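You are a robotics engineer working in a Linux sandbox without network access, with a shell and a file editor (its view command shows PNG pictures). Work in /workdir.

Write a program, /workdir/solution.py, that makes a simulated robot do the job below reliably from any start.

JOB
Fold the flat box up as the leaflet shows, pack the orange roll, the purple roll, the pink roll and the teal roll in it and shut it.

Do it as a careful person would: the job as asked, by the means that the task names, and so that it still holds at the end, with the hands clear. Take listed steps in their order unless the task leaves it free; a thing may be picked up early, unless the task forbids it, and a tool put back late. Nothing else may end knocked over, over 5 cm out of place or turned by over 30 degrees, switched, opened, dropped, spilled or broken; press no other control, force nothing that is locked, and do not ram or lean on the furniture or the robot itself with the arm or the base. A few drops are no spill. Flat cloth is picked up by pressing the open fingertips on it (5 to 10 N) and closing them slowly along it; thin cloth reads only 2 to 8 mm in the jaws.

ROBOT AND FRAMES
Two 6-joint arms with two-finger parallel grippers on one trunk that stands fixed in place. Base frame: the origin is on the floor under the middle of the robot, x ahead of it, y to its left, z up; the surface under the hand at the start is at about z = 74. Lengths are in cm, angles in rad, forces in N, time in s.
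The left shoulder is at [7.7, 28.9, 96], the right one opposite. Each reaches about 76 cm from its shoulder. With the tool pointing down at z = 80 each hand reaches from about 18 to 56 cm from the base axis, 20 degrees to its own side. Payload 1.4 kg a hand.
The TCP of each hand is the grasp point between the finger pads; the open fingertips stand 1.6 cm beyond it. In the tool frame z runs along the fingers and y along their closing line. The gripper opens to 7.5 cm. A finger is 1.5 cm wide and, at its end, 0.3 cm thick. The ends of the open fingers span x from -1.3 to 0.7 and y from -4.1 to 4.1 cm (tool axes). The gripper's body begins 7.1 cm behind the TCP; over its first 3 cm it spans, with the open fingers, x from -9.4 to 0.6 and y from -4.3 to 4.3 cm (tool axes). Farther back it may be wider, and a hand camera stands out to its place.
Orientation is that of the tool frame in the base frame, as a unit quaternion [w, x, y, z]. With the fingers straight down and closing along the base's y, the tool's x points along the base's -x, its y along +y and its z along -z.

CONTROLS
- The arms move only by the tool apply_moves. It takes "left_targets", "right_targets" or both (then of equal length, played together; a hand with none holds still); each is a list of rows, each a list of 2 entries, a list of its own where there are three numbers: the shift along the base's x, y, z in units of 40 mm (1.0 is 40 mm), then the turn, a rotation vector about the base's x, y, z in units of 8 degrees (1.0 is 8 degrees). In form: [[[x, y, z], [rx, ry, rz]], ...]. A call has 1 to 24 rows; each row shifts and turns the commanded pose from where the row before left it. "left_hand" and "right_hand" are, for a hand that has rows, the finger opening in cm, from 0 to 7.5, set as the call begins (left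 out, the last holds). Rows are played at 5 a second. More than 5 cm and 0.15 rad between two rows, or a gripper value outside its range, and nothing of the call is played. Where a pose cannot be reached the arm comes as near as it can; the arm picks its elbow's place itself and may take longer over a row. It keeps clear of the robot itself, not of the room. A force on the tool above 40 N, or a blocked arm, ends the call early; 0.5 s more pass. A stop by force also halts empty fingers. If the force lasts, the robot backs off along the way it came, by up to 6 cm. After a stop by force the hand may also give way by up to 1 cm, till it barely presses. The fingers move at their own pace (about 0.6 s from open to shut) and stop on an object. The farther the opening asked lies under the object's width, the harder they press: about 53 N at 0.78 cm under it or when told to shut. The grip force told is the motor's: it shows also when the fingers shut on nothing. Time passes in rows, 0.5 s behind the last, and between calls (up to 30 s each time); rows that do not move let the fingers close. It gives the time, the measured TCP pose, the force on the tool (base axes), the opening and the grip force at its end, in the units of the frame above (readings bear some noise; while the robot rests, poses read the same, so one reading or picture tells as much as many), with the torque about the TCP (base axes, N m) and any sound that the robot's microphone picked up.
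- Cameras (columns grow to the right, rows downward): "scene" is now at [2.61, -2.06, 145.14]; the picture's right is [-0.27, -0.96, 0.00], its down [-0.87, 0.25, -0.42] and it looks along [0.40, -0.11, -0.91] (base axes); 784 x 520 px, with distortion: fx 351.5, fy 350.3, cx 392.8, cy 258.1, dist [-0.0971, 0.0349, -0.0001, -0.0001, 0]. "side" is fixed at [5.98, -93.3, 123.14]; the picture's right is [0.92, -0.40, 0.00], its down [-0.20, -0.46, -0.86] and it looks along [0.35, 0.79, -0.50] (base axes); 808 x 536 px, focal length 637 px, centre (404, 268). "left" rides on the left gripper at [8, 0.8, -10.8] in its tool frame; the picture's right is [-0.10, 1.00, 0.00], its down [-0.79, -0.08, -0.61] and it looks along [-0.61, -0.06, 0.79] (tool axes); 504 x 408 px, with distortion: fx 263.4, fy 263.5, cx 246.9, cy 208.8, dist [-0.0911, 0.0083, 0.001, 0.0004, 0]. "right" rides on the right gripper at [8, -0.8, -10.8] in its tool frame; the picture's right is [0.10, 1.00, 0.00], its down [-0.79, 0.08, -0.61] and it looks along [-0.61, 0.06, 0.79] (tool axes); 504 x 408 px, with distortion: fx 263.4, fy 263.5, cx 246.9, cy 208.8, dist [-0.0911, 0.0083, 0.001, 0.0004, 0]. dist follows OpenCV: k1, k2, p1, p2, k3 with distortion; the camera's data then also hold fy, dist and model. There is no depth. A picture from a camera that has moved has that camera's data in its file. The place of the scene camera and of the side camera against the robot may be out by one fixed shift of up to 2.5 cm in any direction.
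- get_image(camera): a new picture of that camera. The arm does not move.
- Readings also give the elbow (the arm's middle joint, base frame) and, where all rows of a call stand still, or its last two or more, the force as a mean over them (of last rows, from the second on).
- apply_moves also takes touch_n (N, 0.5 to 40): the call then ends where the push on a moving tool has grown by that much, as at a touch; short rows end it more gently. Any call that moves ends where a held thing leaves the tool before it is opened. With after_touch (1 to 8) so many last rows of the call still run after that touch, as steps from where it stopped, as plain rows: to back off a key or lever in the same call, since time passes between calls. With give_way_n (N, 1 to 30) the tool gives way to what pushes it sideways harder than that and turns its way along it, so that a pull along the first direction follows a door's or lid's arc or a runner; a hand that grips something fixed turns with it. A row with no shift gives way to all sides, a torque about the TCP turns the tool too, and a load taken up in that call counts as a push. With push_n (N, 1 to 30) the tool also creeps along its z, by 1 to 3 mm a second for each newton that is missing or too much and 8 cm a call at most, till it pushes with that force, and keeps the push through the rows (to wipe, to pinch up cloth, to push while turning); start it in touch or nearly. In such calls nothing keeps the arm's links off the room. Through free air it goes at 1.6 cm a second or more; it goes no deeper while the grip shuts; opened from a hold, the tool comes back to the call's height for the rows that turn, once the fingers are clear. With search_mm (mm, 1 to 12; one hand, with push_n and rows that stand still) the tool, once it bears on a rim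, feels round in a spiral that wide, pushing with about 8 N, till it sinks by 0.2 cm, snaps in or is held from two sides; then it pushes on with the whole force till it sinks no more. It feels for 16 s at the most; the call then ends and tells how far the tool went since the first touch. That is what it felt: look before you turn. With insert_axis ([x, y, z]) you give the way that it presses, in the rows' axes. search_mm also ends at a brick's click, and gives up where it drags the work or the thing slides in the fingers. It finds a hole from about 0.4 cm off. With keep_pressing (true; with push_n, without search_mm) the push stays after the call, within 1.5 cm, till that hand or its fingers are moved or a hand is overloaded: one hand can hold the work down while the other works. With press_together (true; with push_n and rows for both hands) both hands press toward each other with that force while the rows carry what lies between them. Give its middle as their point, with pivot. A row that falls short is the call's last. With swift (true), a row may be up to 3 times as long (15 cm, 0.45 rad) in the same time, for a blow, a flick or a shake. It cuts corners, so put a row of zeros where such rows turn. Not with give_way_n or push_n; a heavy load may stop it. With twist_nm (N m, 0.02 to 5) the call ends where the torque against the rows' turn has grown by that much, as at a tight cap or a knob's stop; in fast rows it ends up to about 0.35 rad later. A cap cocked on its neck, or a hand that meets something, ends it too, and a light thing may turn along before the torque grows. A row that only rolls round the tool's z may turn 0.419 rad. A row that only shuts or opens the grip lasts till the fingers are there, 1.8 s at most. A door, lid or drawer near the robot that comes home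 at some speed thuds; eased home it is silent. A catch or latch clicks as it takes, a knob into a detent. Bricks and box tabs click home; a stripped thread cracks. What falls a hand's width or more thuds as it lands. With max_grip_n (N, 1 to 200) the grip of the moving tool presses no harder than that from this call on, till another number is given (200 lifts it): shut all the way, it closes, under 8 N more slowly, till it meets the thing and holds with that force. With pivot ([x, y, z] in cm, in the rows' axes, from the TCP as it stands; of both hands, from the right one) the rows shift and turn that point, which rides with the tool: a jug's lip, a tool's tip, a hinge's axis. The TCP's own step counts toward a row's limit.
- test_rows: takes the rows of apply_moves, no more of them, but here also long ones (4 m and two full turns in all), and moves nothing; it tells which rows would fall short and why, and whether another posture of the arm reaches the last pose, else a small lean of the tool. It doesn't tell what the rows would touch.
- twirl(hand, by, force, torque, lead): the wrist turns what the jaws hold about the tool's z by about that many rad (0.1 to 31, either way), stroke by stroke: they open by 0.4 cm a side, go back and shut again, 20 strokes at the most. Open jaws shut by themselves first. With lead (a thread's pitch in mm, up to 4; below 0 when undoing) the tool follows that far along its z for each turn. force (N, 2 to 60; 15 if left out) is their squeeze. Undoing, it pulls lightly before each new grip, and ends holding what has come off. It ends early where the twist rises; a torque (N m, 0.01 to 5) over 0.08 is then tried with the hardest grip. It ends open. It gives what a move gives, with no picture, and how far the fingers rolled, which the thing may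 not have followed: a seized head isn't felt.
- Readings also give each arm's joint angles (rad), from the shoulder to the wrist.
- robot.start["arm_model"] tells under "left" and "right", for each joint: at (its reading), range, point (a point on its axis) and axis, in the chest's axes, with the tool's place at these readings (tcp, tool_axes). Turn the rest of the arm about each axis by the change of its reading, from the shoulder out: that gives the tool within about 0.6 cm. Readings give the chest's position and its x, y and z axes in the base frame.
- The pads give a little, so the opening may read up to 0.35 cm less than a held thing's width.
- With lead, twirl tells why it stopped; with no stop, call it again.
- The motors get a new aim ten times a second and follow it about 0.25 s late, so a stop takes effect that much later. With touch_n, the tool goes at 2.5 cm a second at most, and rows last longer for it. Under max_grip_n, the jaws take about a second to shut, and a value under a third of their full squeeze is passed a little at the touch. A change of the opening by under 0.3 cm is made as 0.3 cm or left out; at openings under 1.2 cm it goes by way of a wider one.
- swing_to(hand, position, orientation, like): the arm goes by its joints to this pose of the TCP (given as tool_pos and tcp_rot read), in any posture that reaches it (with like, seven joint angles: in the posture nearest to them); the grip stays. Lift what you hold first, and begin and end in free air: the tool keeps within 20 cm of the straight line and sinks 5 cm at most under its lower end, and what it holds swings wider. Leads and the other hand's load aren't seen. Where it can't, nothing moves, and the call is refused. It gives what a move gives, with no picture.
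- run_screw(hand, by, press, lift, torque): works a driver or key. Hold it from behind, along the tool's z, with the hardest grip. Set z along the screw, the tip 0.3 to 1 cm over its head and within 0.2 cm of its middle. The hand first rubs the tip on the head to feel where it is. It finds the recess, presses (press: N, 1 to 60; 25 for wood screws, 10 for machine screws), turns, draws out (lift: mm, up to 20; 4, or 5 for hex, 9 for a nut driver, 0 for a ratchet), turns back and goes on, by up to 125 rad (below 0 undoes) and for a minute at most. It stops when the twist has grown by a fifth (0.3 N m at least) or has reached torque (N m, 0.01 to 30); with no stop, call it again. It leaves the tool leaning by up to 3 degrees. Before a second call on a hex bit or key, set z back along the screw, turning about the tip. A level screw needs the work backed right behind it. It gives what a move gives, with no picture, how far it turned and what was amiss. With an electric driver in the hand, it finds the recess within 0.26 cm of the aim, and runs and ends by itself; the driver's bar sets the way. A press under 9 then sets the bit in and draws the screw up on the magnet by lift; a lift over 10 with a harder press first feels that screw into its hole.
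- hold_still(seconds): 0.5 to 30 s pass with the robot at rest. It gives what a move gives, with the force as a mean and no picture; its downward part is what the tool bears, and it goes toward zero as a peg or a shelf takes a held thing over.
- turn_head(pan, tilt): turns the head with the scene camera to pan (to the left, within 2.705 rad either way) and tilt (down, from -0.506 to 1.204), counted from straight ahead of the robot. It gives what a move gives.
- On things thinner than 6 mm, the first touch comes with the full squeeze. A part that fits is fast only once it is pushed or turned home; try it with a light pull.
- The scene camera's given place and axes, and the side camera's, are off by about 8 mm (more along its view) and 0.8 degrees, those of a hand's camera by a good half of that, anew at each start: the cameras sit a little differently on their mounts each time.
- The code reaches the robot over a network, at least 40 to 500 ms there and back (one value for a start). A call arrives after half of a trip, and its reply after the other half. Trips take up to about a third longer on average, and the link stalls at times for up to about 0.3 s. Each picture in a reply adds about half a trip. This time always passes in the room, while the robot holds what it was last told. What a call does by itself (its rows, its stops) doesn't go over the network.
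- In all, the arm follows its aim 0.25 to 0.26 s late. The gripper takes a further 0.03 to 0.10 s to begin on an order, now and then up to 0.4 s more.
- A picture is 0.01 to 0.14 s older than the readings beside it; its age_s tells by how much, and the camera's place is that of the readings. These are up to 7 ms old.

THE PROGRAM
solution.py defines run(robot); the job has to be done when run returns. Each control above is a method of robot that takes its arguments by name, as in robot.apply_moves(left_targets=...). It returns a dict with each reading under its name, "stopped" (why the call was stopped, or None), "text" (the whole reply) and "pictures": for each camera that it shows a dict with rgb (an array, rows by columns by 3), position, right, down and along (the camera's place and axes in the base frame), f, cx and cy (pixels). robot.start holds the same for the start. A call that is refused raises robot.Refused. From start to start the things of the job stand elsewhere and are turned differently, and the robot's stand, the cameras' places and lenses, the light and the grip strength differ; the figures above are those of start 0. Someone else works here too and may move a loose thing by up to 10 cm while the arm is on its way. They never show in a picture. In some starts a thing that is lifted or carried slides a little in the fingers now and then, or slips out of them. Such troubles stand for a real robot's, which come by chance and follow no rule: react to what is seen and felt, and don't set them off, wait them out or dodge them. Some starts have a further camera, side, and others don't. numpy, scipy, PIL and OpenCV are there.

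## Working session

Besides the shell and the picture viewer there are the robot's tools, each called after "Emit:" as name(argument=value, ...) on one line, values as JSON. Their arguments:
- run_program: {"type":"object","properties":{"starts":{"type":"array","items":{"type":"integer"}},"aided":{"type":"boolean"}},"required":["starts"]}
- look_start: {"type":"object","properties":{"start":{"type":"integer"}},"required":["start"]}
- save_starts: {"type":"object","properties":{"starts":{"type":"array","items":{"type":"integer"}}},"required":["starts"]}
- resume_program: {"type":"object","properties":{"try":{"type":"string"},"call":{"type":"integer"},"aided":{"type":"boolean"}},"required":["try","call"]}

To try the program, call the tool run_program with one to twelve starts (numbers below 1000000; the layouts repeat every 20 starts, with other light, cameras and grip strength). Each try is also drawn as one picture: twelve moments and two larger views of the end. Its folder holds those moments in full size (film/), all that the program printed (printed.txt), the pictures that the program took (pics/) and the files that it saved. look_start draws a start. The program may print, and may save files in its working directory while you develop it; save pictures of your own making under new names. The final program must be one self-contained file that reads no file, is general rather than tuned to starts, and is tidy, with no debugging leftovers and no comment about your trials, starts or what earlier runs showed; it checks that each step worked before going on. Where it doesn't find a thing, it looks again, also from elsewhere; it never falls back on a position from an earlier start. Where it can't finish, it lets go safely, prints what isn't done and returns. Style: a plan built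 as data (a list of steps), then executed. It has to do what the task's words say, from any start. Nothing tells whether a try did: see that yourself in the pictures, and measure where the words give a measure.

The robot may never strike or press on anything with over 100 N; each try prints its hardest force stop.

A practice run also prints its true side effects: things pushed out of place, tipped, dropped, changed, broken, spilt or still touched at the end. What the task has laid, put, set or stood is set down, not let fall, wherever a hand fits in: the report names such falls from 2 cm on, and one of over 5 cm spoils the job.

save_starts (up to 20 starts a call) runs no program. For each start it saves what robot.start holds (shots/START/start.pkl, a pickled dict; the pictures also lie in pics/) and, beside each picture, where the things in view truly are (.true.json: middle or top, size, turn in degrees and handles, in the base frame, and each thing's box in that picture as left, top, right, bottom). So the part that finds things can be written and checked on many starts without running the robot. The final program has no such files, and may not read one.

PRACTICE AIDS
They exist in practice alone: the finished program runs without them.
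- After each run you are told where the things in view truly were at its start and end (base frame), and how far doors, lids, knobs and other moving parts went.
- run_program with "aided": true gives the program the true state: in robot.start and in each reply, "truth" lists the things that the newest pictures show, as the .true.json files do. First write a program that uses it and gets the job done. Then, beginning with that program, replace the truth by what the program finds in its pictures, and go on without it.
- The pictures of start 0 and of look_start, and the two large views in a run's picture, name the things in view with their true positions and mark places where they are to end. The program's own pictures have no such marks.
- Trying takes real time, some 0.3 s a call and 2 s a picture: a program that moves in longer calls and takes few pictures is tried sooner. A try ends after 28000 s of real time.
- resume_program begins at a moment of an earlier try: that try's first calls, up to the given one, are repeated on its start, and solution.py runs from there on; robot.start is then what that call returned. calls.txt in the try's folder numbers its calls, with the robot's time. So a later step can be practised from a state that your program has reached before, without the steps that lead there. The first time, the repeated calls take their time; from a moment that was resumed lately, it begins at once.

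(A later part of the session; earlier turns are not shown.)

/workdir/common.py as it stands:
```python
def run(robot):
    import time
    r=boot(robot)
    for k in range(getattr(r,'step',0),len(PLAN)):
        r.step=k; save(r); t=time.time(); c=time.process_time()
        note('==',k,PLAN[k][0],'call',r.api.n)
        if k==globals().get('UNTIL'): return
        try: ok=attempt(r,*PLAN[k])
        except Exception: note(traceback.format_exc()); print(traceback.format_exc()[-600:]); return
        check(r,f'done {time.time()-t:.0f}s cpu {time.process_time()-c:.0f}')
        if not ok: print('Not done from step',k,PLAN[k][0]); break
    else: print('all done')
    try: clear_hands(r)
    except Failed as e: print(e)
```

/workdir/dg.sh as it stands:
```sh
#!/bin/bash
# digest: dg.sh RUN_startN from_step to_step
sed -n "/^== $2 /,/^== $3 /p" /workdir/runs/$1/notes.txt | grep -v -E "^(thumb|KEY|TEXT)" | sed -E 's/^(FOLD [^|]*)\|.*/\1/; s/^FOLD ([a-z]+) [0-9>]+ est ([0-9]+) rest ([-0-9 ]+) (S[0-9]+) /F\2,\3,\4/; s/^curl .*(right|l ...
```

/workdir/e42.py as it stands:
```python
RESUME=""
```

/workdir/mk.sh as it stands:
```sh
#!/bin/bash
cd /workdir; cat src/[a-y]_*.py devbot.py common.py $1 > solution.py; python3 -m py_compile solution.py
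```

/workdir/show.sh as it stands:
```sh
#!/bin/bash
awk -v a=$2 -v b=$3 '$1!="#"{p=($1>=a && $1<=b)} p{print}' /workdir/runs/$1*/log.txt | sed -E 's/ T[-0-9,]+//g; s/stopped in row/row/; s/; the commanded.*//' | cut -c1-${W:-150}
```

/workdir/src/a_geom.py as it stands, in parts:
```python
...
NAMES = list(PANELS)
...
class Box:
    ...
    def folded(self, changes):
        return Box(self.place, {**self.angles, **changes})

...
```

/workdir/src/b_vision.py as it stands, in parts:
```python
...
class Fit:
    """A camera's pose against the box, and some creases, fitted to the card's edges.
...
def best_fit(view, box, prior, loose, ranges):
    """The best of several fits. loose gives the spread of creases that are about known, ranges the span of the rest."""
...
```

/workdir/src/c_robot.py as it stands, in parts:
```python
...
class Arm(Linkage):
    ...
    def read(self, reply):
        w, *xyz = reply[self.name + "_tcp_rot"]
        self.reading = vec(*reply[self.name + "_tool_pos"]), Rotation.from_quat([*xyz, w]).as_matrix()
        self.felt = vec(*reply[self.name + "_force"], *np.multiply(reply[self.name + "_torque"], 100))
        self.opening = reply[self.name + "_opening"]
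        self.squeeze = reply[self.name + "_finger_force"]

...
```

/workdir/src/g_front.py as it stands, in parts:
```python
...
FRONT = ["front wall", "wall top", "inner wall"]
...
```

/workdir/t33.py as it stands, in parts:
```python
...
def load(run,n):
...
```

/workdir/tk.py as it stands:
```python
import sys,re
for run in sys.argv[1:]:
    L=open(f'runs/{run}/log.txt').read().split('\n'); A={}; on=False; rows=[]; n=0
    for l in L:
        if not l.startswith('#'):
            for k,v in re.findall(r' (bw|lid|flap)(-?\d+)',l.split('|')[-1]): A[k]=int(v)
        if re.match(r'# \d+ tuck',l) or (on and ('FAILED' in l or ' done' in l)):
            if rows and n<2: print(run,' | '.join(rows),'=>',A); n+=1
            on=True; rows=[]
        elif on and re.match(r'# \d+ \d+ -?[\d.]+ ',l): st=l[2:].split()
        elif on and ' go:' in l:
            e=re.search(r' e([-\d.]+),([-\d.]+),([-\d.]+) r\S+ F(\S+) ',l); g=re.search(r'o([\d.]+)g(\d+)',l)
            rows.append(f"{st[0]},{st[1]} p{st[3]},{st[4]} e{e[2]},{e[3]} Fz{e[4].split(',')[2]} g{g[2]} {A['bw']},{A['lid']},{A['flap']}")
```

```bash
cd /workdir && sed -n '/^== 10 /,/^== 11 /p' runs/110_start8/notes.txt | grep -E "^(FOLD|thumb)" | cut -c1-330 | head -8; for s in 0 1 3 5 6 9 15 16; do echo "--- $s"; sed -n '/^== 10 /,/^== 11 /p' runs/110_start$s/notes.txt | grep -E "^(FOLD)" | cut -c1-60 | tr '\n' ';'; done; echo; grep -n "raise left" runs/110_start{0,3,5,16}/log.txt
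```

```text
thumb ['wall top', 'inner wall'] right -1.5 0 1 38.0 rest 0 inset 2.5 depth 0.0
FOLD iw 0>21 est 0 rest 0 -0 S13 | -2:0+0 o6.5 g12 F2,18 c-3 | 2:3+2 o6.5 g11 F4,18 | 6:6+6 o6.5 g9 F5,19 | 10:10+9 o6.3 g10 F5,19 | 14:0+-0 o5.4 g0 F4,15 b-0.2
thumb ['wall top', 'inner wall'] right -1.5 0 1 38.0 rest 0 inset 0.9 depth 0.0
FOLD iw 0>34 est 5 rest -0 11 S25 | -3:0+-0 o4.8 g22 F4,24 c-3 | 2:3+3 o4.8 g21 F5,23 | 7:4+9 o3.9 g20 F3,22 b-0.2 | 14:4+15 o3.4 g22 F6,17 b-1.0 | 20:4+21 o3.4 g22 F8,16 b-1.0 | 27:4+26 o3.4 g21 F5,17 b-2.8 | 34:4+33 o3.4 g21 F5,21 b-3.4
thumb ['wall top', 'inner wall'] right -1.5 0 1 38.0 rest 5 inset 2.5 depth 0.2
FOLD iw 5>37 est 7 rest 1 16 S8 | -1:0+12 o6.3 g9 F5,19 c-3 | 3:3+16 o6.3 g6 F3,20 | 7:6+22 o6.0 g8 F3,19 | 12:8+26 o5.7 g9 F4,19 | 17:8+27 o4.6 g5 F5,16 b-0.6 | 27:12+33 o4.3 g5 F7,20 b-0.8 | 35:1+16 o4.3 g0 F7,22 b-0.8
thumb ['wall top', 'inner wall'] right -1.5 0 1 38.0 rest 7 inset 2.5 depth 0.3
FOLD iw 7>40 est 8 rest 0 17 S10 | -1:1+16 o6.4 g14 F5,18 c-3 | 3:2+23 o6.3 g10 F3,18 | 7:5+28 o6.0 g7 F2,17 | 12:7+33 o5.1 g9 F4,19 b-0.3 | 19:9+35 o4.3 g2 F5,17 b-0.7 | 28:13+41 o4.2 g0 F6,21 b-1.0
--- 0
FOLD iw 0>46 est 12 rest 11 -1 S13 | -2:0+-0 o6.6 g12 F4,20 ;FOLD iw 12>49 est 14 rest 18 -0 S8 | -1:11+-0 o6.5 g7 F4,20 ;FOLD iw 14>52 est 16 rest 26 1 S10 | -1:18+-0 o6.0 g12 F4,20;--- 1
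FOLD iw 0>35 est 5 rest 7 -1 S13 | -2:0+0 o6.5 g10 F4,19 c-2;FOLD iw 5>47 est 12 rest 14 -1 S8 | -1:7+-0 o6.5 g8 F6,19 c-;FOLD iw 12>49 est 14 rest 20 -1 S10 | -1:14+-1 o6.3 g13 F5,2;FOLD iw 14>52 est 16 rest 22 1 S6 | -1:22+1 o5.0 g9 F3,20 c-;--- 3
FOLD iw 0>35 est 5 rest 6 -1 S13 | -2:0+0 o6.6 g16 F3,20 c-3;FOLD iw 5>46 est 12 rest 14 1 S8 | -1:6+-1 o6.6 g9 F6,21 c-4;FOLD iw 12>49 est 14 rest 15 1 S10 | -1:14+1 o6.6 g8 F4,20 c;FOLD iw 14>52 est 16 rest 19 1 S6 | -1:15+2 o6.6 g7 F4,22 c-;--- 5
FOLD iw 0>53 est 16 rest 15 -1 S13 | -2:0+0 o6.5 g11 F4,20 c;--- 6
FOLD iw 0>48 est 13 rest 15 -0 S13 | -2:0+0 o6.7 g12 F3,24 c;FOLD iw 13>50 est 14 rest 30 1 S8 | -1:15+-0 o6.3 g6 F6,25 c;--- 9
FOLD iw 0>41 est 9 rest 10 -1 S13 | -2:0+0 o6.5 g12 F5,20 c-;FOLD iw 9>45 est 12 rest 18 -1 S8 | -1:10+-0 o6.6 g9 F6,20 c;FOLD iw 12>48 est 13 rest 26 1 S10 | -1:18+-0 o6.5 g12 F5,20;FOLD iw 13>51 est 15 rest 26 1 S6 | -1:29+2 o4.5 g12 F3,19 c;--- 15
FOLD iw 0>46 est 12 rest 10 -1 S13 | -2:0+-0 o5.9 g8 F2,21 c;FOLD iw 12>49 est 14 rest 17 -1 S8 | -1:10+-1 o6.2 g10 F3,21;FOLD iw 14>52 est 16 rest 24 0 S10 | -1:17+-0 o6.3 g14 F5,22;--- 16
FOLD iw 0>48 est 13 rest 14 -0 S13 | -2:0+0 o6.6 g12 F3,20 c;FOLD iw 13>51 est 15 rest 21 -1 S8 | -1:14+-0 o6.2 g5 F5,20 ;
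runs/110_start0/log.txt:647:# raise left 3 -30 1 20 1.3
runs/110_start3/log.txt:712:# raise left -1.5 -20 1 30 1.3
runs/110_start5/log.txt:531:# raise left -1.5 -20 1 30 1.3
runs/110_start16/log.txt:603:# raise left 1.5 -30 1 25 1.2
```

```bash
cd /workdir && for s in 3 5; do echo "--- $s"; awk '/^# raise left/{p=1} p&&/ (bend|take_edge|raise_front|brace):/{print} /^# == 11/{p=0}' runs/110_start$s/log.txt | sed -E 's/ T[-0-9,]+//' | cut -c1-130; done
```

```text
--- 3
618 brace:1410 R3 e-0.2,-0.1,-0.2 r-1,0,0 F2,1,1 o0.0g0 | 
619 brace:1410 R3 e-0.2,0.0,-0.1 r-1,0,0 F3,0,9 o0.0g0 | 
620 brace:1410 R3 e-0.4,0.0,-0.1 r-1,0,0 F3,-1,14 o0.0g0 d7/0.28/0.24 | 
621 brace:1410 R2 e-0.5,0.0,-0.2 r-1,0,0 F1,-2,17 o0.0g0 d8/0.32/0.27 | 
622 brace:1410 R1 e-0.5,0.0,-0.1 r-1,0,0 F1,-2,18 o0.0g0 d8/0.32/0.27 | 
625 take_edge:1292 L6 e-0.3,0.1,0.1 r0,1,0 F-3,2,1 o3.1g0 | 
630 take_edge:1302 L5 e0.7,-1.1,0.4 r-2,-2,0 F1,-2,-2 o0.2g61 | fw2 wt38 iw22 B38.9,-15.1,-14.0
631 take_edge:1302 L5 e0.6,-0.7,-0.2 r-1,-2,0 F1,-2,-3 o0.2g59 | fw7 wt36 iw20 B38.8,-15.0,-13.0
632 take_edge:1302 L4 e0.6,-0.1,-0.8 r1,-2,0 F1,-1,-4 o0.2g60 | fw10
633 bend:1575 L3 e0.6,-0.2,-0.8 r1,-2,0 F0,3,-2 o0.2g60 | 
634 bend:1575 L5 e0.3,-0.2,-1.0 r0,-1,0 F-2,5,1 o0.2g60 | wt44 iw22
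635 bend:1575 L5 e0.2,0.0,-1.5 r0,-1,0 F-2,6,4 o0.2g60 | fw4 wt60 iw23
636 bend:1575 L5 e0.1,0.2,-1.9 r1,0,0 F-3,8,5 o0.2g60 | fw-0 wt75
637 bend:1575 L5 e-0.1,0.5,-1.8 r1,1,0 F-4,10,7 o0.2g60 | wt90 iw20
638 bend:1575 L5 e-0.1,0.4,-1.8 r1,1,0 F-1,8,8 o0.2g60 | wt105 iw17
639 bend:1575 L3 e-0.1,0.2,-1.8 r1,1,0 F0,5,8 o0.2g60 | 
640 bend:1575 L3 e-0.2,0.5,-1.8 r1,1,0 F-3,10,4 o0.2g60 | 
641 bend:1575 L11 e0.4,0.3,0.0 r1,-1,1 F3,-1,-3 o0.2g60 | fw8 wt59 iw8
642 bend:1575 L5 e-0.3,0.5,0.3 r0,0,0 F-4,6,-2 o0.2g60 | fw12 bw4 B38.7,-15.0,-13.0,0.6
643 bend:1575 L5 e-0.3,0.9,0.3 r1,1,0 F-4,8,-1 o0.2g60 | fw14 wt65 bw6 B38.7,-15.0,-13.0,0.9
644 bend:1575 L5 e-0.4,1.2,0.2 r2,1,0 F-6,9,-1 o0.2g60 | fw22 wt67 iw7
645 bend:1575 L9 e0.4,0.3,-0.6 r1,-1,1 F3,-2,-2 o0.2g60 | fw14 wt58 bw0 B38.6,-15.0,-13.0
646 raise_front:1589 L4 e0.2,-0.2,-0.3 r0,0,0 F3,-3,0 o4.0g0 | fw8
647 raise_front:1590 L5 e0.4,-0.4,0.0 r0,-1,0 F-1,0,-2 o4.0g0 | 
--- 5
445 brace:1410 R3 e-0.1,0.2,-0.1 r0,0,0 F2,3,3 o0.0g21 | 
446 brace:1410 R3 e-0.2,0.2,0.0 r1,0,0 F2,2,8 o0.0g21 | 
447 brace:1410 R3 e-0.4,0.3,0.0 r1,0,0 F2,2,14 o0.0g20 d6/0.29/0.26 | 
448 brace:1410 R2 e-0.4,0.3,0.0 r1,0,0 F3,2,16 o0.0g21 d7/0.34/0.30 | 
449 brace:1410 R1 e-0.4,0.3,0.1 r1,0,0 F2,0,18 o0.0g21 d7/0.33/0.30 | 
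452 take_edge:1292 L6 e0.1,0.1,0.1 r0,0,0 F-1,1,2 o3.2g0 | 
457 take_edge:1302 L5 e0.2,0.7,-0.9 r2,0,1 F-1,0,0 o1.2g0 | iw1
460 take_edge:1302 L4 e0.4,0.6,-0.6 r2,-1,1 F4,-1,-2 o1.2g0 | fw0
461 take_edge:1302 L4 e0.2,0.4,0.1 r1,0,0 F-1,1,0 o0.3g51 | wt35 iw12
462 take_edge:1302 L4 e0.3,0.9,-0.4 r2,0,1 F1,2,1 o0.3g51 | fw3 wt36
463 bend:1575 L3 e0.3,0.6,-0.3 r2,0,0 F0,4,1 o0.2g51 | fw2 wt42 iw13
464 bend:1575 L5 e0.0,0.1,-0.3 r0,0,-1 F-3,6,4 o0.2g52 | fw-0 wt60
465 bend:1575 L5 e0.0,-0.2,-0.2 r0,0,-1 F-3,6,7 o0.2g51 | wt72
466 bend:1575 L5 e0.1,-0.3,-0.1 r-1,0,-1 F-2,7,7 o0.2g51 | wt86 iw11
467 bend:1575 L5 e0.1,-0.6,-0.1 r-1,0,-1 F-1,6,8 o0.2g51 | wt100 iw9
468 bend:1575 L5 e0.1,-0.9,-0.1 r-2,1,-1 F-2,7,7 o0.2g51 | wt112 iw8
469 bend:1575 L3 e0.0,-0.9,-0.1 r-2,1,-1 F-3,8,6 o0.2g51 | 
470 bend:1575 L3 e0.2,-1.1,-0.2 r-2,0,-1 F0,4,7 o0.2g52 | 
471 bend:1575 L11 e0.7,0.1,0.4 r1,-1,0 F4,-2,-3 o0.2g51 | fw8 wt67 iw1
472 bend:1575 L5 e-0.2,0.3,0.5 r1,0,-1 F-4,6,-4 o0.2g51 | fw17 wt64 iw-0 bw2 B37.5,-17.3,-17.0,0.3
473 bend:1575 L5 e-0.1,0.4,0.5 r0,0,-1 F-4,8,-3 o0.2g51 | fw28 wt63 iw-1
474 bend:1575 L5 e-0.1,-0.1,0.7 r0,0,-1 F-5,7,-2 o0.2g51 | fw46 wt56 iw-2
475 bend:1575 L9 e0.5,0.1,0.2 r1,-1,0 F3,-2,-2 o0.2g51 | fw17 wt61 iw1 bw0 B37.4,-17.3,-17.0
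476 raise_front:1589 L4 e0.5,-0.3,0.3 r0,-1,-1 F4,-2,0 o4.0g0 |  B37.4,-17.3,-16.0
477 raise_front:1590 L5 e0.2,-0.3,0.1 r0,0,0 F0,0,-2 o4.0g0 | 
```

```bash
cd /workdir && sed -n 95,241p src/b_vision.py; cat t33.py t35.py
```

```text
    points, tangents = [], []
    for side in (-1, 1):
        for line, way in ((FINGER_BACK, 1), (FINGER_PAD, -1)):
            line = (line + [0, opening / 2, 0]) * [1, side, 1]
            for a, b in zip(line, line[1:]):
                count = int(np.clip(np.linalg.norm(b - a) * 6, 2, 14))
                points += [a + (b - a) * (i + .5) / count for i in range(count)]
                tangents += [unit(b - a) * way * side] * count
    p, R = pose
    points, tangents = np.array(points) @ R.T + p, np.array(tangents) @ R.T
    normals = unit(view.project(points + .05 * tangents) - view.project(points))[:, ::-1] * [1, -1]
    light = np.log(view.light + 40)
    best = np.zeros(3)
    for step, count, width in ((.17, 10, 3), (.05, 4, 1.5), (.02, 3, 1.2)):
        shifts = best + np.stack(np.meshgrid(*[np.arange(-count, count + 1) * step] * 3), -1).reshape(-1, 3)
        pixels = view.project(points - (shifts @ R.T)[:, None])
        rise = sample(light, pixels + normals * width) - sample(light, pixels - normals * width)
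        best = shifts[np.clip(rise, -.2, .4).mean(1).argmax()]
    steps = np.arange(-3, 3.1, .25)
    for _ in range(2):
        pixels = view.project(points - R @ best)
        rise = np.maximum(np.diff(sample(view.light, pixels[:, None] + normals[:, None] * steps[:, None])), 1e-3) ** 2
        offsets = (rise * (steps[1:] - .125)).sum(1) / rise.sum(1)
        J = ((view.project(points - R @ best - .01 * R.T[:, None]) - pixels) * normals).sum(-1).T / .01
        weight = 1 / (1 + (offsets / .7) ** 2)
        best = best + np.linalg.solve((J.T * weight) @ J, (J.T * weight) @ offsets)
    return best


def card_edges(view, box, names=NAMES):
    """Points where the card's brown should end in the picture, the pixel ways out of it, and their panels."""
    pick = np.isin(EDGE_OWNERS, [NAMES.index(n) for n in names])
    owners = EDGE_OWNERS[pick]
    points = np.einsum("nij,nj->ni", box.turns[owners], EDGE_POINTS[pick]) + box.shifts[owners]
    tangents = np.einsum("nij,nj->ni", box.turns[owners], EDGE_TANGENTS[pick])
    seen = view.sees(points)
    points, tangents, owners = points[seen], tangents[seen], owners[seen]
    depth = np.linalg.norm(points - view.eye, axis=1)
    across = unit(np.cross(tangents, points - view.eye)) * (depth / view.focal[0])[:, None]
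    kinds, depths = box.cast(view.eye, unit(np.concatenate([points + k * across for k in (-1.6, -.3, .3, 1.6)]) - view.eye))
    face, depths = (kinds == 2).reshape(4, -1), depths.reshape(4, -1)
    good = (face[0] == face[1]) & (face[2] == face[3]) & (face[1] != face[2]) & (depths[1:3].min(0) > depth - .5)
    across *= np.where(face[0], 1, -1)[:, None]
    along = unit(view.project(points + .05 * tangents) - view.project(points))
    normals = along[:, ::-1] * [1, -1]
    normals *= np.sign(((view.project(points + across) - view.project(points)) * normals).sum(1))[:, None]
    return points[good], normals[good], owners[good]


def edge_rates(view, box, points, normals, owners, creases):
    """How many pixels edge points move outward with the camera's shift and turn, and with a degree of each crease."""
    motions = [-axis + 0 * points for axis in np.eye(3)] + [-np.cross(axis, points - view.eye) for axis in np.eye(3)]
    for name in creases:
        middle, axis = box.crease(name)
        moved = np.isin(owners, [NAMES.index(n) for n in family(name)])
        motions.append(np.cross(axis, points - middle) * moved[:, None] * np.radians(1))
    return ((view.project(points + 1e-4 * np.array(motions)) - view.project(points)) * normals).sum(-1).T / 1e-4


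def brown_drop(view, pixels, normals, width=1.5):
    """How sharply the brown ends at pixels; about 0.3 at a clear edge."""
    inside, outside = pixels - normals * width, pixels + normals * width
    return (sample(view.brown, inside) - sample(view.brown, outside)) / (sample(view.light, inside) + 15)


def edge_offsets(view, points, normals, reach):
    """How many pixels from each point the brown really ends, and whether it does."""
    steps = np.arange(-reach, reach + .1, .5)
    pixels = view.project(points)[:, None] + normals[:, None] * steps[:, None]
    drop = brown_drop(view, pixels, normals[:, None])
    best = (np.minimum(drop, .25) + .2 * drop - .08 * (steps / reach) ** 2).argmax(1)
    weight = np.exp(-.5 * ((steps - steps[best, None]) / 1.2) ** 2) * np.maximum(drop, 1e-3) ** 3
    return (weight * steps).sum(1) / weight.sum(1), drop[np.arange(len(best)), best] > .07


def edge_score(view, box, names, slack=1.5):
    """Evidence for these panels' being as the box has them: edges found count for it, missing ones against."""
    points, normals, _ = card_edges(view, box, names)
    if not len(points):
        return 0.0
    pixels = view.project(points)[:, None] + normals[:, None] * vec(-slack, 0, slack)[:, None]
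    drop = (brown_drop(view, pixels, normals[:, None]) * [.8, 1, .8]).max(1)
    return float((np.clip(drop, 0, .2) / .2 - .3).sum())


def area_score(view, box):
    """Evidence for the box's outline: card inside it counts for it; anything else, and rolls where the lid is, against."""
    mask = np.zeros(view.card.shape, np.uint8)
    for name in sorted(NAMES, key="lid".__eq__):
        cv2.fillPoly(mask, [np.int32(view.project(box.on(name, OUTLINES[name])) * 16 / COARSE)], 1 + (name == "lid"), shift=4)
    return view.cell * (view.card[mask > 0].sum() - 3 * view.rolls[mask > 1].sum())


class Fit:
    """A camera's pose against the box, and some creases, fitted to the card's edges.

    prior is the covariance of the camera's shift and turn; creases gives each free crease's spread.
    """

    def __init__(self, view, box, prior, creases, reaches, start=np.zeros(6), names=NAMES):
        view = view.shifted(start)
        known = np.diag(np.r_[np.zeros(6), [1 / spread ** 2 for spread in creases.values()]])
        known[:6, :6] = np.linalg.inv(prior)
        total, information, self.agree, self.count = np.r_[start, np.zeros(len(creases))], known, 0, 0
        for reach in reaches:
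            points, normals, owners = card_edges(view, box, names)
            if len(points) < 8:
                break
            offsets, found = edge_offsets(view, points, normals, reach)
            J = edge_rates(view, box, points, normals, owners, creases)
            change = np.zeros(len(total))
            for scale in np.geomspace(reach, max(.7, reach / 6), 6):
                weight = found / (1 + ((offsets - J @ change) / scale) ** 2) ** 2 / (2.5 * scale) ** 2
                information = (J.T * weight) @ J + known
                change = np.linalg.solve(information, (J.T * weight) @ offsets - known @ total)
            total += change
            view = view.shifted(change)
            box = box.folded({n: box.angles[n] + d for n, d in zip(creases, change[6:])})
            self.agree, self.count = int((found & (np.abs(offsets - J @ change) < 1.5)).sum()), len(points)
        self.view, self.box, self.change, self.spread = view, box, total[:6], np.linalg.inv(information)[:6, :6]
        self.score = edge_score(view, box, NAMES, 1) + area_score(view, box) - self.change @ known[:6, :6] @ self.change

    @property
    def good(self):
        return self.agree >= max(30, .5 * self.count)


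def best_fit(view, box, prior, loose, ranges):
    """The best of several fits. loose gives the spread of creases that are about known, ranges the span of the rest."""
    pixels = view.focal[0] * np.sqrt(np.trace(prior[:3, :3]) / np.sum((view.eye - box.origin) ** 2) + np.trace(prior[3:, 3:]))
    reaches = [r for r in (40, 30, 20, 14, 9) if r < 2 * pixels] + [6, 4, 3]
    unsure = {n for name in ranges for n in family(name)}
    starts = [np.zeros(6)]
    if pixels > 12:
        draws = np.random.default_rng(0).multivariate_normal(np.zeros(6), prior, 100)
        starts += sorted(draws, key=lambda draw: -area_score(view.shifted(draw), box))[:4 if pixels < 35 else 8]
    sure = [n for n in NAMES if n not in unsure]
    fits = [Fit(view, box, prior, loose, reaches, start, names) for start in starts for names in ([sure, NAMES] if ranges else [sure])]
    best = max(fits, key=lambda fit: fit.score)
    free = {**loose, **{name: 8.0 for name in ranges}}
    for name in list(ranges) * min(2, len(ranges)):
        seed, shapes = best, [best.box.folded({name: angle}) for angle in np.arange(ranges[name][0], ranges[name][1] + 1, 2.0)]
        scores = np.array([edge_score(seed.view, shape, family(name)) + area_score(seed.view, shape) for shape in shapes])
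        peaks = [i for i in np.argsort(-scores) if scores[i] >= scores[max(0, i - 3):i + 4].max()]
        fits = [Fit(view, shapes[i], prior, free, (6, 4, 3), seed.change) for i in peaks[:4]]
        best = max(fits, key=lambda fit: fit.score)
    return best
import os,sys,re,glob,pickle,json
os.environ['OMP_NUM_THREADS']='1'; os.environ['OPENBLAS_NUM_THREADS']='1'
import solution as S
from solution import *
def load(run,n):
    D=f'runs/{run}/'
    calls=[int(l.split()[0]) for l in open(D+'calls.txt') if 'get_image' in l]
    pics=sorted([f for f in glob.glob(D+'pics/*.png') if not os.path.basename(f).startswith('000')],key=lambda f:int(os.path.basename(f).split('_')[0]))
    calls=calls[len(calls)-len(pics):]
    d,place,angles,true,fresh=pickle.load(open(D+f'look_{n:04d}.pkl','rb'))
    f=pics[calls.index(n)]; pic=json.load(open(f[:-3]+'json')); pic['rgb']=cv2.imread(f)[:,:,::-1]
    v=View(pic); v.eye,v.R=d['eye'],d['R']
    log=open(D+'log.txt').read().split('\n'); i=max(k for k,l in enumerate(log) if l[:1].isdigit() and int(l.split()[0])<n)
    l=next(l for l in log[i:] if l.startswith('# look')).split(); ch=np.r_[eval(l[4]),np.radians(eval(l[5]))]
    v=v.shifted(-ch)
    if 'card' in d: v.balls=d['balls']
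    else: v.cover(*d['balls'])
    v.sort_pixels(); return v,Box(place,angles),true
def events(run,pat):
    step=None
    for l in open(f'runs/{run}/notes.txt'):
        if l.startswith('=='): step=int(l.split()[1])
        m=re.match(r'(\d+) '+pat,l)
        if m: yield step,int(m.group(1))
prior=np.diag(vec(.8,.8,.5,.012,.012,.02)**2)
def job(a):
    run,step,n,kind=a
    try: v,box,true=load(run,n)
    except Exception as e: return f'{run} {n} ERR {e!r}'
    out=f'{run[-7:]} {n} {kind}'
    for A in (0,1,2.5):
        S.AREA=A
        if kind=='measured':
            name={4:'far side',5:'near side',12:'far wing',13:'near wing'}[step]
            ranges={name:(10,106),**{e:(-24,4) for e in family(name)[1:]}}; b=box.folded({name:75})
        if kind=='tuck': ranges={"lid": (50, 92), "flap": (25, 100)}; b=box.folded({'lid':75,'flap':70})
        if kind in('rolled','pressed'):
            sc=[]
            for g in ((89,89,89),(52,56,62),(52,56,40),(54,38,8),(25,45,4)):
                b=box.folded({**dict(zip(FRONT,g)),'far side':87,'near side':87}); loose={k:3. for k in NAMES[1:] if b.angles[k]}
                sc.append(best_fit(v,b,prior*2,loose,{}).score)
            out+=(' true '+' '.join('%.0f'%true[k] for k in FRONT) if A==0 else '')+' |'+' '.join('%.0f'%(s-max(sc)) for s in sc); continue
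        loose={k:3. for k in NAMES[1:] if b.angles[k] and k not in ranges}
        f=best_fit(v,b,prior,loose,ranges); k=list(ranges)[0]
        if kind=='tuck':
            if A==0: out+=' true %.0f %.0f'%(true['back wall']+true['lid'],true['flap'])
            out+=' | %.0f %.0f'%(f.box.angles['back wall']+f.box.angles['lid'],f.box.angles['flap'])
        else:
            if A==0: out+=f' {SHORT[k]} %.0f'%true[k]
            out+=' %+.0f'%(f.box.angles[k]-true[k])+'!'*(not f.good)
    return out
if __name__=='__main__':
    from multiprocessing import Pool
    J=[(r[5:],s,n,k) for k in sys.argv[2:] for r in sorted(glob.glob('runs/'+sys.argv[1])) for s,n in events(r[5:],k)]
    R=Pool(os.cpu_count()).map(job,J); print(*R,sep='\n' if sys.argv[2]!='measured' else '; ')
from t33 import *
import time
def state(run,step):
    H=pickle.load(open(f'runs/{run}/state.pkl','rb')); st=next(s for s in map(pickle.loads,H.values()) if s['rest']['step']==step)
    r=Robot.__new__(Robot); r.arms={h:Arm.__new__(Arm) for h in HANDS}; P=pickle.load(open('shots/0/start.pkl','rb'))['pictures']
    for h,a in st['arms'].items(): r.arms[h].__dict__.update({'first_view':View(P[h]),**a})
    r.carrying=None; r.box=Box(*st['box']); r.__dict__.update(st['rest']); r.bracing=r.arms.get(st.get('bracing')); return r
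def parkall(r):
    for h,a in r.arms.items(): a.aim=PARKED[h]-a.offset
if __name__=='__main__':
  for run in ('109_start12','109_start2'):
    for step,name in ((5,'far side'),(6,'near side'),(12,'front wall'),(13,'far wing'),(14,'near wing')):
        r=state(run,step); parkall(r); out=f'{run} {name} {r.box.place.round()}'
        for ang in (70,85):
          for h in HANDS:
            t=time.time(); shapes=[r.box.folded({name:ang+o}) for o in (-10,8)]
            if name=='front wall': shapes=[r.box,r.box.folded(SPRUNG)]
            k,p=vantage(r,r.arms[h],name,shapes); e=r.arms[h].lens(p).eye
            out+=f' | {h[0]}{ang} {k:.1f} {V((e-r.box.origin)@r.box.R,0)}'
        print(out,f'{time.time()-t:.1f}s')
```

```bash
cd /workdir && for s in 0 5 16 9 6 1 15 3; do echo -n "$s: "; awk '/^# roll left/{p=1} p&&/ view:/{printf "%s ",$1; p=0}' runs/110_start$s/log.txt; echo; done; sed -n 140,290p src/a_geom.py | grep -n "def \|^[A-Z_]* =" 
```

```text
0: 
5: 
16: 
9: 
6: 
1: 
15: 
3: 
5:HALF = 0.15
8:def mirrored(outline):
12:SIDE = [(8.15, -8.3), (12.07, -8.3), (12.07, 8.3), (8.15, 8.3)]
13:FRONT_EAR = [(8.38, 8.3), (11.9, 8.3), (11.9, 11.45), (10.95, 13.3), (8.38, 13.3)]
14:BACK_EAR = [(8.38, -12.9), (10.95, -12.9), (11.9, -11.1), (11.9, -8.3), (8.38, -8.3)]
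15:WING = [(7.7, -28.25), (10.8, -27.05), (10.8, -16.5), (10.3, -15.4), (9.4, -14.3), (8.5, -13.6), (7.7, -13.25)]
16:SLOTS = [[(x, 7.85), (x + 3.6, 7.85), (x + 3.6, 8.2), (x, 8.2)] for x in (-6.3, 2.7)]
20:PANELS = {
37:NAMES = list(PANELS)
40:def family(name):
45:def panel_planes():
59:def edge_points(step=0.4):
77:def outline_points(corners):
82:OUTLINES = {name: outline_points(PANELS[name][3]) for name in NAMES}
90:    def __init__(self, place, angles=None):
103:    def folded(self, changes):
106:    def at(self, point):
110:    def local(self, place):
114:    def on(self, name, point):
119:    def crease(self, name):
124:    def planes(self):
128:    def distances(self, points):
134:    def cast(self, eye, rays):
```

```bash
cd /workdir && cat > t38.py <<'E'
from t33 import *
def pre(run):
    L=open(f'runs/{run}/log.txt').read().split('\n'); on=False; n=0
    for l in L:
        if l[:1].isdigit(): n=int(l.split()[0])
        if l.startswith('# roll left'): on=True
        if on and l.startswith('# look left'): yield n+1; on=False
def job(a):
    run,n=a
    try: v,box,true=load(run,n)
    except Exception as e: return f'{run} {n} ERR {e!r}'
    out=f'{run[4:]} {n} true '+' '.join('%.0f'%true[k] for k in FRONT)
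    for g,ranges in (((25,50,5),{'front wall':(0,62),'inner wall':(-10,70)}),((25,50,5),{'inner wall':(-30,90),'front wall':(0,62)})):
        b=box.folded(dict(zip(FRONT,g))); loose={k:3. for k in NAMES[1:] if b.angles[k] and k not in ranges}
        f=best_fit(v,b,prior,loose,ranges); out+=' | '+' '.join('%.0f'%f.box.angles[k] for k in FRONT)+f' {f.agree}/{f.count} s{f.score:.0f}'
    fits=[]
    for g in itertools.product((2,16,32,52),(50,),(2,22,45)):
        b=box.folded(dict(zip(FRONT,g))); loose={k:3. for k in NAMES[1:] if b.angles[k]}; loose.update({'front wall':8.,'inner wall':12.,'wall top':5.})
        fits.append(Fit(v,b,prior,loose,(20,14,9,6,4,3)))
    f=max(fits,key=lambda f:f.score); out+=' || '+' '.join('%.0f'%f.box.angles[k] for k in FRONT)+f' {f.agree}/{f.count} s{f.score:.0f}'
    return out
if __name__=='__main__':
    from multiprocessing import Pool
    J=[(f'110_start{s}',n) for s in (0,5,16,9,6,1,15,3) for n in list(pre(f'110_start{s}'))[:6 if s==15 else 3]]
    print(*Pool(2).map(job,J),sep='\n')
E
./mk.sh e42.py; time python3 t38.py
```

```text
start0 582 true 24 46 3 | 24 49 6 169/222 s217 | 24 48 6 171/222 s218 || 27 50 0 172/225 s221
start5 479 true 17 61 1 | 21 52 10 136/192 s217 | 21 52 11 137/193 s216 || 24 51 6 150/223 s228
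start16 546 true 17 56 3 | 18 52 11 165/287 s205 | 16 51 13 166/286 s206 || 22 52 5 186/304 s217
start9 838 true 21 55 2 | 20 53 10 273/388 s326 | 20 53 9 271/389 s327 || 22 52 8 274/389 s327
start6 622 true 22 54 5 | 23 53 9 175/235 s231 | 23 52 10 173/236 s231 || 25 52 8 174/235 s232
start1 850 true 28 40 5 | 28 46 -0 152/215 s216 | 28 46 -1 152/214 s216 || 28 49 -3 149/216 s215
start15 712 true 25 46 4 | 26 49 3 150/235 s176 | 26 49 3 151/236 s175 || 26 49 2 156/241 s178
start15 772 true 52 47 9 | 52 50 4 64/94 s104 | 52 49 7 72/100 s105 || 45 49 14 89/127 s119
start15 848 true 42 44 35 | 45 50 28 84/99 s110 | 44 49 29 82/99 s111 || 41 50 26 83/100 s112
start15 899 true 14 49 40 | 19 48 36 113/195 s169 | 24 50 80 121/186 s177 || 26 50 43 139/200 s192
start15 958 true 48 53 41 | 48 50 13 53/84 s99 | 48 50 18 77/108 s100 || 44 50 45 80/86 s105
start15 1042 true 14 41 31 | 24 54 6 115/204 s151 | 24 54 7 112/198 s149 || 12 48 33 124/213 s159
start3 649 true 8 58 7 | 10 50 11 204/296 s312 | 10 51 9 206/307 s319 || 10 51 9 193/296 s322
start3 694 true 9 50 8 | 10 51 2 144/243 s250 | 8 49 8 192/286 s286 || 9 50 5 151/301 s278
start3 742 true 8 50 8 | 19 52 70 103/148 s220 | 19 52 -10 123/197 s226 || 7 50 20 175/253 s257
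real	1m8.678s
user	2m4.202s
sys	0m2.809s
```

```bash
cd /workdir && W=190 ./show.sh 110_start15 710 730; echo; W=190 ./show.sh 110_start0 582 596
```

```text
710 raise_front:1590 L5 e0.2,-0.1,0.1 r-1,-1,0 F-1,-2,-2 o4.0g0 | 
# 710 done 351s cpu 50 fs74/83 ffe66/84 fw25/23 wt46/50 iw4/0 B38,-20,-16 d-1.5,1.0,0.1
# == 11 roll the inner wall in and lock its tabs call 710
# roll left 0 -30 1
711 travel:917 L14 e-0.3,0.0,-0.6 r0,1,0 F0,0,2 o7.4g0 | 
# look left 159/245 -0.5,-0.5,0.0 0.0,-0.1,0.2 [181, 175]
713 roll_front:1624 L7 e-0.1,0.3,0.0 r0,0,0 F-3,2,2 o7.4g0 | 
714 settle:838 L2 e0.2,0.1,0.0 r0,0,0 F-2,2,2 o7.4g0 | 
# [ 47.    3.  -49.    7.4  -4.   20. ] 0 0
715 go:1635 L2 e0.3,0.0,-0.4 r1,-1,-1 F2,1,-4 o7.4g1 d8/0.23/0.13 | fw37
716 go:1635 L2 e0.4,-0.4,0.9 r-1,-2,-1 F3,4,-5 o7.5g2 d7/0.20/0.12 | fs73 ffe75 fw53 bw2 B37.5,-19.9,-16.0,0.3
717 go:1635 L1 e0.4,-0.5,1.1 r-1,-2,-1 F3,3,-5 o7.5g2 d6/0.19/0.12 | 
# [ 66.    3.  -54.    7.4  -5.   20. ] 0 0.0
718 go:1635 L3 e0.2,-0.8,1.0 r0,-2,-1 F1,4,-1 o7.5g2 | ffe86 fw80
# [ 85.    2.9 -58.    7.4  -5.5  20. ] 0 0.0
719 go:1635 L3 e0.3,-0.1,0.1 r1,-1,0 F1,7,2 o7.4g2 | ffe101 nfe93 fw91 wt43 bw0 B37.5,-20.0,-16.0
# [ 88.    2.7 -66.    6.6  -4.   14. ] 0 0.0
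720 go:1635 L3 e0.0,0.1,-0.6 r1,0,1 F2,4,1 o6.7g2 | ffe91 nfe89 fw85
# [ 88.    2.7 -66.    6.6  -4.   14. ] 0 -1.2
721 go:1635 L2 e0.0,0.1,-0.6 r1,0,0 F2,3,0 o6.7g1 | 
# [ 89.    2.7 -66.    5.8  -4.   14. ] 0 -2.4
# STOP 722 row 2 (right hand): the force on the tool passed its limit at 40 N (the readings are from after the
722 go:1635 L2 e0.4,0.2,0.0 r1,-1,1 F1,3,1 o5.8g1 | fs74 ffe88 fw84 wt42
723 recover:815 R3 e0.1,0.1,0.0 r0,-1,0 F-1,1,7 o0.0g0 | ffe83 nfe87 fw71 B37.3,-20.3,-16.0
724 recover:815 R3 e0.1,0.2,-0.1 r0,-1,0 F-1,1,17 o0.0g0 d6/0.26/0.16 | 
725 go:1635 L2 e0.0,0.0,0.1 r0,0,0 F-2,4,0 o5.8g1 | ffe86 fw79
# [ 90.    2.7 -66.    5.   -4.   14. ] 0 -2.1
726 go:1635 L2 e0.2,-0.4,1.2 r-1,-1,-1 F-4,6,1 o5.0g2 | ffe99 nfe94 fw91
# [ 90.    2.7 -64.    4.3  -4.   14. ] 0 0.0
727 go:1635 L2 e0.3,-0.4,1.6 r-2,-2,-1 F-1,6,-1 o4.3g0 | ffe100 nfe103
# [ 90.    2.7 -52.    3.7  -3.   12. ] 0 0
728 go:1635 L4 e0.4,-0.5,1.7 r-2,-1,-1 F-3,7,2 o3.7g0 | nfe109 fw92
# [ 90.    2.7 -52.    3.7  -3.   12. ] 0 2.5
729 go:1635 L2 e0.5,-0.5,1.6 r-2,-1,-1 F-2,6,4 o3.7g0 | 
# [ 89.    2.7 -38.    3.5  -2.   12. ] 0 5.0
730 go:1635 L5 e0.5,-0.6,1.8 r-2,-1,0 F-3,4,8 o3.4g0 | ns83 ffe102 nfe115 wt43 iw8
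# [ 89.    2.7 -38.    3.5  -2.   12. ] 0 7.5

583 roll_front:1624 L7 e0.1,0.2,0.0 r0,0,0 F-3,2,2 o7.4g0 | 
# [ 47.    3.  -49.    7.4  -4.   20. ] 0 0
584 go:1635 L5 e0.7,-0.7,0.9 r-2,-2,-1 F4,0,-7 o7.5g2 | fw63
# [ 66.    3.  -54.    7.4  -5.   20. ] 0 0.0
585 go:1635 L3 e0.5,-0.5,0.8 r-1,-2,0 F1,2,-1 o7.5g2 | fs85 ffe87 fw72 bw1
# [ 85.    2.9 -58.    7.4  -5.5  20. ] 0 0.0
586 go:1635 L3 e0.3,-0.4,0.8 r-1,-2,-1 F1,4,2 o7.4g1 | ffe92 fw91 bw0
# [ 88.    2.7 -66.    6.6  -4.   14. ] 0 0.0
587 go:1635 L3 e-0.1,-0.1,-0.3 r1,0,0 F1,3,1 o6.7g1 | ffe88 fw83
# [ 89.    2.7 -66.    5.8  -4.   14. ] 0 -0.5
588 go:1635 L2 e-0.1,-0.2,0.3 r0,0,-1 F-1,3,2 o5.8g1 | fw88
# [ 90.    2.7 -66.    5.   -4.   14. ] 0 -0.0
589 go:1635 L2 e-0.1,-0.2,0.5 r-1,-1,-1 F-1,4,2 o5.0g1 | ffe92 fw91
# [ 90.    2.7 -64.    4.3  -4.   14. ] 0 0.0
590 go:1635 L2 e0.3,-0.2,0.5 r-1,-1,-1 F0,3,-2 o4.3g0 | ffe91
# [ 90.    2.7 -52.    3.7  -3.   12. ] 0 0
591 go:1635 L4 e0.4,-0.3,0.5 r-1,-1,-1 F0,3,-2 o3.7g0 | ffe92 wt48
# [ 90.    2.7 -52.    3.7  -3.   12. ] 0 1.5
592 go:1635 L2 e0.4,-0.3,0.5 r-1,-1,-1 F0,3,0 o3.7g0 | wt50
# [ 89.    2.7 -38.    3.5  -2.   12. ] 0 3.0
593 go:1635 L5 e0.4,-0.2,0.0 r-1,-1,0 F1,2,0 o3.4g0 | fs87 ffe95 wt74 iw8
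# [ 88.    2.7 -26.    3.4  -1.   12. ] 0 3.0
594 go:1635 L4 e0.2,-0.2,0.1 r-1,0,0 F-3,3,3 o3.4g0 | wt80 iw9
# [ 88.    2.7 -16.    3.2   0.   10. ] 0 3.0
595 go:1635 L4 e0.3,-0.1,0.2 r-1,0,0 F-3,3,4 o3.1g1 | fs89 ns89 nfe92 wt90 iw11
# [88.   2.2 -5.   3.   0.   8. ] 0 3.0
596 go:1635 L4 e0.4,-0.3,0.6 r-1,0,-1 F-3,3,5 o3.1g0 | fs91 ns90 wt98 iw16
# [88.   2.2 -5.   3.   0.   8. ] 0 4.8
```

```bash
cd /workdir && python3 tk.py 110_start0 110_start5 110_start16 110_start9 110_start6 110_start1 | cut -c1-900; for s in 9 6 1; do ./dg.sh 110_start$s 20 21 | cut -c1-1100; done
```

```text
110_start0 70,47 p0,0 e0.0,0.1 Fz0 g0 91,67,51 | 70,62 p1.5,0 e-0.2,0.0 Fz1 g1 91,70,61 | 70,85 p1.0,0.0 e0.5,-0.1 Fz0 g1 89,73,65 | 70,85 p2.4,-0.2 e0.3,-0.1 Fz1 g2 88,73,74 | 70,85 p3.2,-0.3 e0.0,0.0 Fz0 g1 84,77,78 | 70,100 p3.2,-0.3 e0.4,0.2 Fz2 g2 84,77,88 | 70,100 p4.4,-0.0 e0.3,0.2 Fz2 g1 84,77,93 | 70,100 p5.3,0.2 e0.0,0.2 Fz2 g1 84,77,99 | 77,100 p5.5,1.5 e-0.4,-0.4 Fz0 g2 86,84,106 | 81,100 p5.5,2.5 e-0.4,-0.3 Fz1 g2 86,87,106 | 85,100 p5.5,4.5 e0.3,-0.8 Fz3 g6 86,91,101 | 88,90 p0,6 e0.1,-1.0 Fz4 g1 87,95,84 | 88,90 p0,1 e0.2,-0.8 Fz0 g0 87,95,84 => {'bw': 87, 'lid': 95, 'flap': 84}
110_start5 70,55 p0,0 e0.2,0.2 Fz0 g0 91,67,51 | 70,70 p1.5,0 e-0.2,0.0 Fz1 g1 90,71,64 | 70,85 p0.9,0.0 e0.4,-0.2 Fz0 g1 90,73,66 | 70,85 p2.0,-0.3 e0.3,-0.1 Fz0 g1 88,73,71 | 70,85 p2.8,-0.5 e0.0,0.0 Fz0 g1 84,77,75 | 70,100 p2.7,-0.6 e0.2,0.1 Fz3 g2 84,77,85 | 77,100 p3.4,0.5 e0.3,-0.5 Fz0 g2 86,84,89 | 81,100 p3.4,1.5 e0.2,-0.4 Fz2 g2 86,87,89 | 85,100 p3.4,3.5 e0.3,-0.7 Fz2 g0 86,90,88 | 88,90 p0,6 e0.0,-1.2 Fz3 g0 87,95,84 | 88,90 p0,1 e-0.2,-1.0 Fz1 g0 87,95,84 => {'bw': 87, 'flap': 84, 'lid': 95}
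110_start16 70,41 p0,0 e-0.1,0.3 Fz0 g0 91,66,50 | 70,56 p1.5,0 e-0.3,0.0 Fz1 g1 90,70,62 | 70,85 p0.5,0.0 e0.8,-0.1 Fz2 g1 90,73,65 | 70,85 p2.0,-0.2 e0.2,0.0 Fz0 g1 84,77,76 | 70,100 p2.4,-0.2 e0.5,0.2 Fz3 g2 84,77,87 | 70,100 p3.9,-0.0 e0.2,-0.1 Fz3 g2 84,77,96 | 77,100 p4.3,0.8 e-0.1,-0.3 Fz0 g2 86,84,102 | 81,100 p4.3,1.8 e-0.1,-0.3 Fz1 g2 86,86,102 | 85,100 p4.3,3.8 e0.5,-0.9 Fz3 g4 86,91,91 | 88,90 p0,6 e0.3,-1.3 Fz5 g0 86,95,84 | 88,90 p0,1 e0.1,-0.8 Fz0 g0 86,95,84 => {'bw': 86, 'lid': 95, 'flap': 84}
110_start9 70,53 p0,0 e-0.3,0.4 Fz2 g0 91,67,49 | 70,68 p1.5,0 e-0.2,0.0 Fz1 g1 91,70,59 | 70,85 p0.9,-0.0 e0.2,0.0 Fz1 g1 91,71,64 | 70,100 p1.5,-0.1 e0.6,0.2 Fz1 g1 89,71,75 | 70,100 p3.0,0.2 e0.2,0.3 Fz1 g1 84,76,82 | 70,100 p3.8,0.5 e-0.1,0.3 Fz2 g1 84,76,86 | 77,100 p3.9,1.9 e0.0,-0.6 Fz2 g2 86,84,86 | 81,100 p3.9,2.9 e0.0,0.2 Fz4 g1 86,84,86 | 85,100 p3.9,4.9 e0.2,0.8 Fz8 g0 86,84,86 | 88,90 p0,6 e-0.4,1.6 Fz11 g0 86,84,86 | 88,90 p0,1 e-0.4,1.5 Fz7 g0 86,84,85 => {'bw': 86, 'lid': 84, 'flap': 85}
110_start1 70,54 p0,0 e0.2,0.1 Fz0 g0 91,69,50 | 70,69 p1.5,0 e-0.4,0.1 Fz1 g0 90,71,59 | 70,85 p0.5,0.2 e0.3,-0.1 Fz1 g0 90,73,59 | 70,85 p1.3,-0.0 e0.2,-0.1 Fz0 g0 90,73,63 | 70,100 p1.8,-0.3 e0.3,0.0 Fz1 g1 84,78,75 | 70,100 p2.6,-0.3 e0.1,-0.1 Fz3 g2 84,78,78 | 77,100 p2.9,0.5 e0.1,0.0 Fz2 g2 86,84,78 | 81,100 p2.9,1.5 e0.2,0.7 Fz5 g1 86,84,78 | 85,100 p2.9,3.5 e0.2,1.2 Fz9 g1 86,84,78 | 88,90 p0,6 e0.1,-0.2 Fz7 g0 88,90,6 | 88,90 p0,1 e0.1,0.1 Fz2 g0 88,89,16 => {'bw': 84, 'lid': 75, 'flap': 27}
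110_start1 70,36 p0,0 e0.2,-0.2 Fz0 g0 84,76,27 | 70,51 p1.5,0 e0.1,-0.1 Fz2 g0 84,78,30 | 70,85 p1.8,-0.1 e1.7,0.0 Fz2 g2 84,79,30 | 70,85 p3.3,-0.4 e1.7,-0.1 Fz3 g3 84,79,30 | 70,85 p4.8,-0.7 e1.7,-0.1 Fz2 g3 84,79,32 | 70,85 p6.3,-0.9 e1.3,0.2 Fz4 g3 85,81,37 | 70,85 p7.8,-0.7 e0.9,0.4 Fz4 g4 85,85,43 | 70,100 p9.3,-0.1 e1.5,0.6 Fz8 g6 86,89,44 | 70,100 p10.8,0.7 e1.5,0.5 Fz10 g7 86,89,44 | 70,100 p11.0,1.3 e1.9,0.1 Fz10 g9 86,89,41 | 70,100 p11.0,1.3 e1.8,0.0 Fz8 g10 86,89,41 | 70,100 p11.0,1.1 e1.8,-0.1 Fz8 g10 86,89,39 | 77,100 p11.0,1.8 e2.0,-0.8 Fz4 g14 86,90,32 | 81,100 p11.0,2.8 e2.1,-0.9 Fz5 g14 86,90,29 | 85,100 p11.0,4.8 e2.9,-0.7 Fz9 g14 86,92,12 | 88,90 p0,6 e1.7,-0.2 Fz8 g4 86,93,-11 | 88,90 p0,1 e1.5,0.0 Fz4 g0 86,93,-2 => {'bw': 84, 'lid': 74, 'flap': 8}

== 20 call 1340;shut (0, 1);brace left [-0. 8.3 4.2] [ 0. -0.7 -0.7];1377 tuck (0, -1) bw91/90 lid64/61 flap49/53 B38,-10,0 d-0.2,0.6,0.9;1392 tuck (0, -1) bw86/90 lid84/84 flap85/78 B38,-9,0 d-0.6,0.6,1.4;1407 done 511s cpu 66 lid84/92 flap85/86 B38,-9,0 d-0.3,1.1,0.9;

== 20 call 1116;shut (0, 1);brace left [-0. 8.3 4.2] [ 0.1 -0.7 -0.7];1157 tuck (10, -1) bw91/90 lid52/50 flap50/57 B40,-10,-3 d0.1,0.2,-0.9;FAILED the left arm cannot reach there;1157 failed B40,-10,-3 d0.1,0.2,-0.9;room -0.0 -0.0 None;vantage 0.2;1170 sprung bw48/39 lid28/20 flap50/15 B40,-9,-2 d0.5,0.0,-1.0;room -0.0 -0.0 None;FAILED the arms cannot reach the box as they need to;1170 failed B40,-9,-2 d0.5,0.0,-1.0;room -0.0 -0.0 None;vantage 0.2;1178 sprung lid28/44 B40,-9,-2 d0.4,0.0,-1.0;room -0.0 -0.0 None;FAILED the arms cannot reach the box as they need to;1178 failed B40,-9,-2 d0.4,0.0,-1.0;room -0.0 -0.0 None;vantage 0.2;1186 sprung lid28/22 B40,-9,-2 d0.5,0.0,-1.0;room -0.0 -0.0 None;FAILED the arms cannot reach the box as they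 need to;1186 failed B40,-9,-2 d0.5,0.0,-1.0;room -0.0 -0.0 None;vantage 0.2;1194 sprung B40,-9,-2 d0.5,0.1,-0.9;room -0.0 -0.0 None;FAILED the arms cannot reach the box as they need to;1194 failed B40,-9,-2 d0.5,0.1,-0.9;room -0.0 -0.0 None;vantage 0.2;1202 sprung B40,-9,-2 d0.6,0.0,-0.9;room -0.0 -0.0 None;FAILED the arms cannot reach the box as th

== 20 call 1532;shut (-10, 1);brace left [-0. 8.3 4.2] [ 0. -0.7 -0.7];1568 tuck (10, -1) bw91/90 lid67/63 flap50/54 B40,-13,2 d1.2,0.9,2.4;1583 tuck (10, -1) bw84/90 lid75/72 flap27/36 B40,-13,1 d0.4,0.9,1.8;1606 tuck (10, -1) flap8/36 B40,-13,0 d0.5,0.9,1.2;1629 tuck (10, -1) nwg88/86 flap-13/56 B40,-13,1 d0.4,1.1,2.2;STOP 1664 7 (left hand): the held thing left the tool;1667 tuck (10, -1) bw69/90 lid63/50 flap-36/90 B40,-8,0 d0.3,1.3,1.5;FAILED the flap does not go in;1667 failed B40,-8,0 d0.3,1.3,1.5;room -0.0 1 [ 36. -14. -1.21];slide;vantage 0.0;FAILED no view of the lid;1694 failed bw54/54 lid59/58 flap-36/50 B37,-13,4 d0.0,0.9,1.5;vantage 0.0;FAILED no view of the lid;1700 failed B37,-13,4 d0.4,0.6,1.2;vantage 0.0;FAILED no view of the lid;1704 failed B37,-13,4 d0.4,0.6,1.2;vantage 0.0;FAILED no view of the lid;1708 failed B37,-13,4 d0.4,0.6,1.2;vantage 0.0;FAILED no view of the lid;1712 failed B37,-13,4 d0.4,0.6,1.2;vantage 0.0;FAILED no view of the lid;1716 failed B37,-13,4 d0.4,0.6,1.2;1716 done 938s cpu 185 B37,-13,4 d0.4,0.6,1.2;
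```

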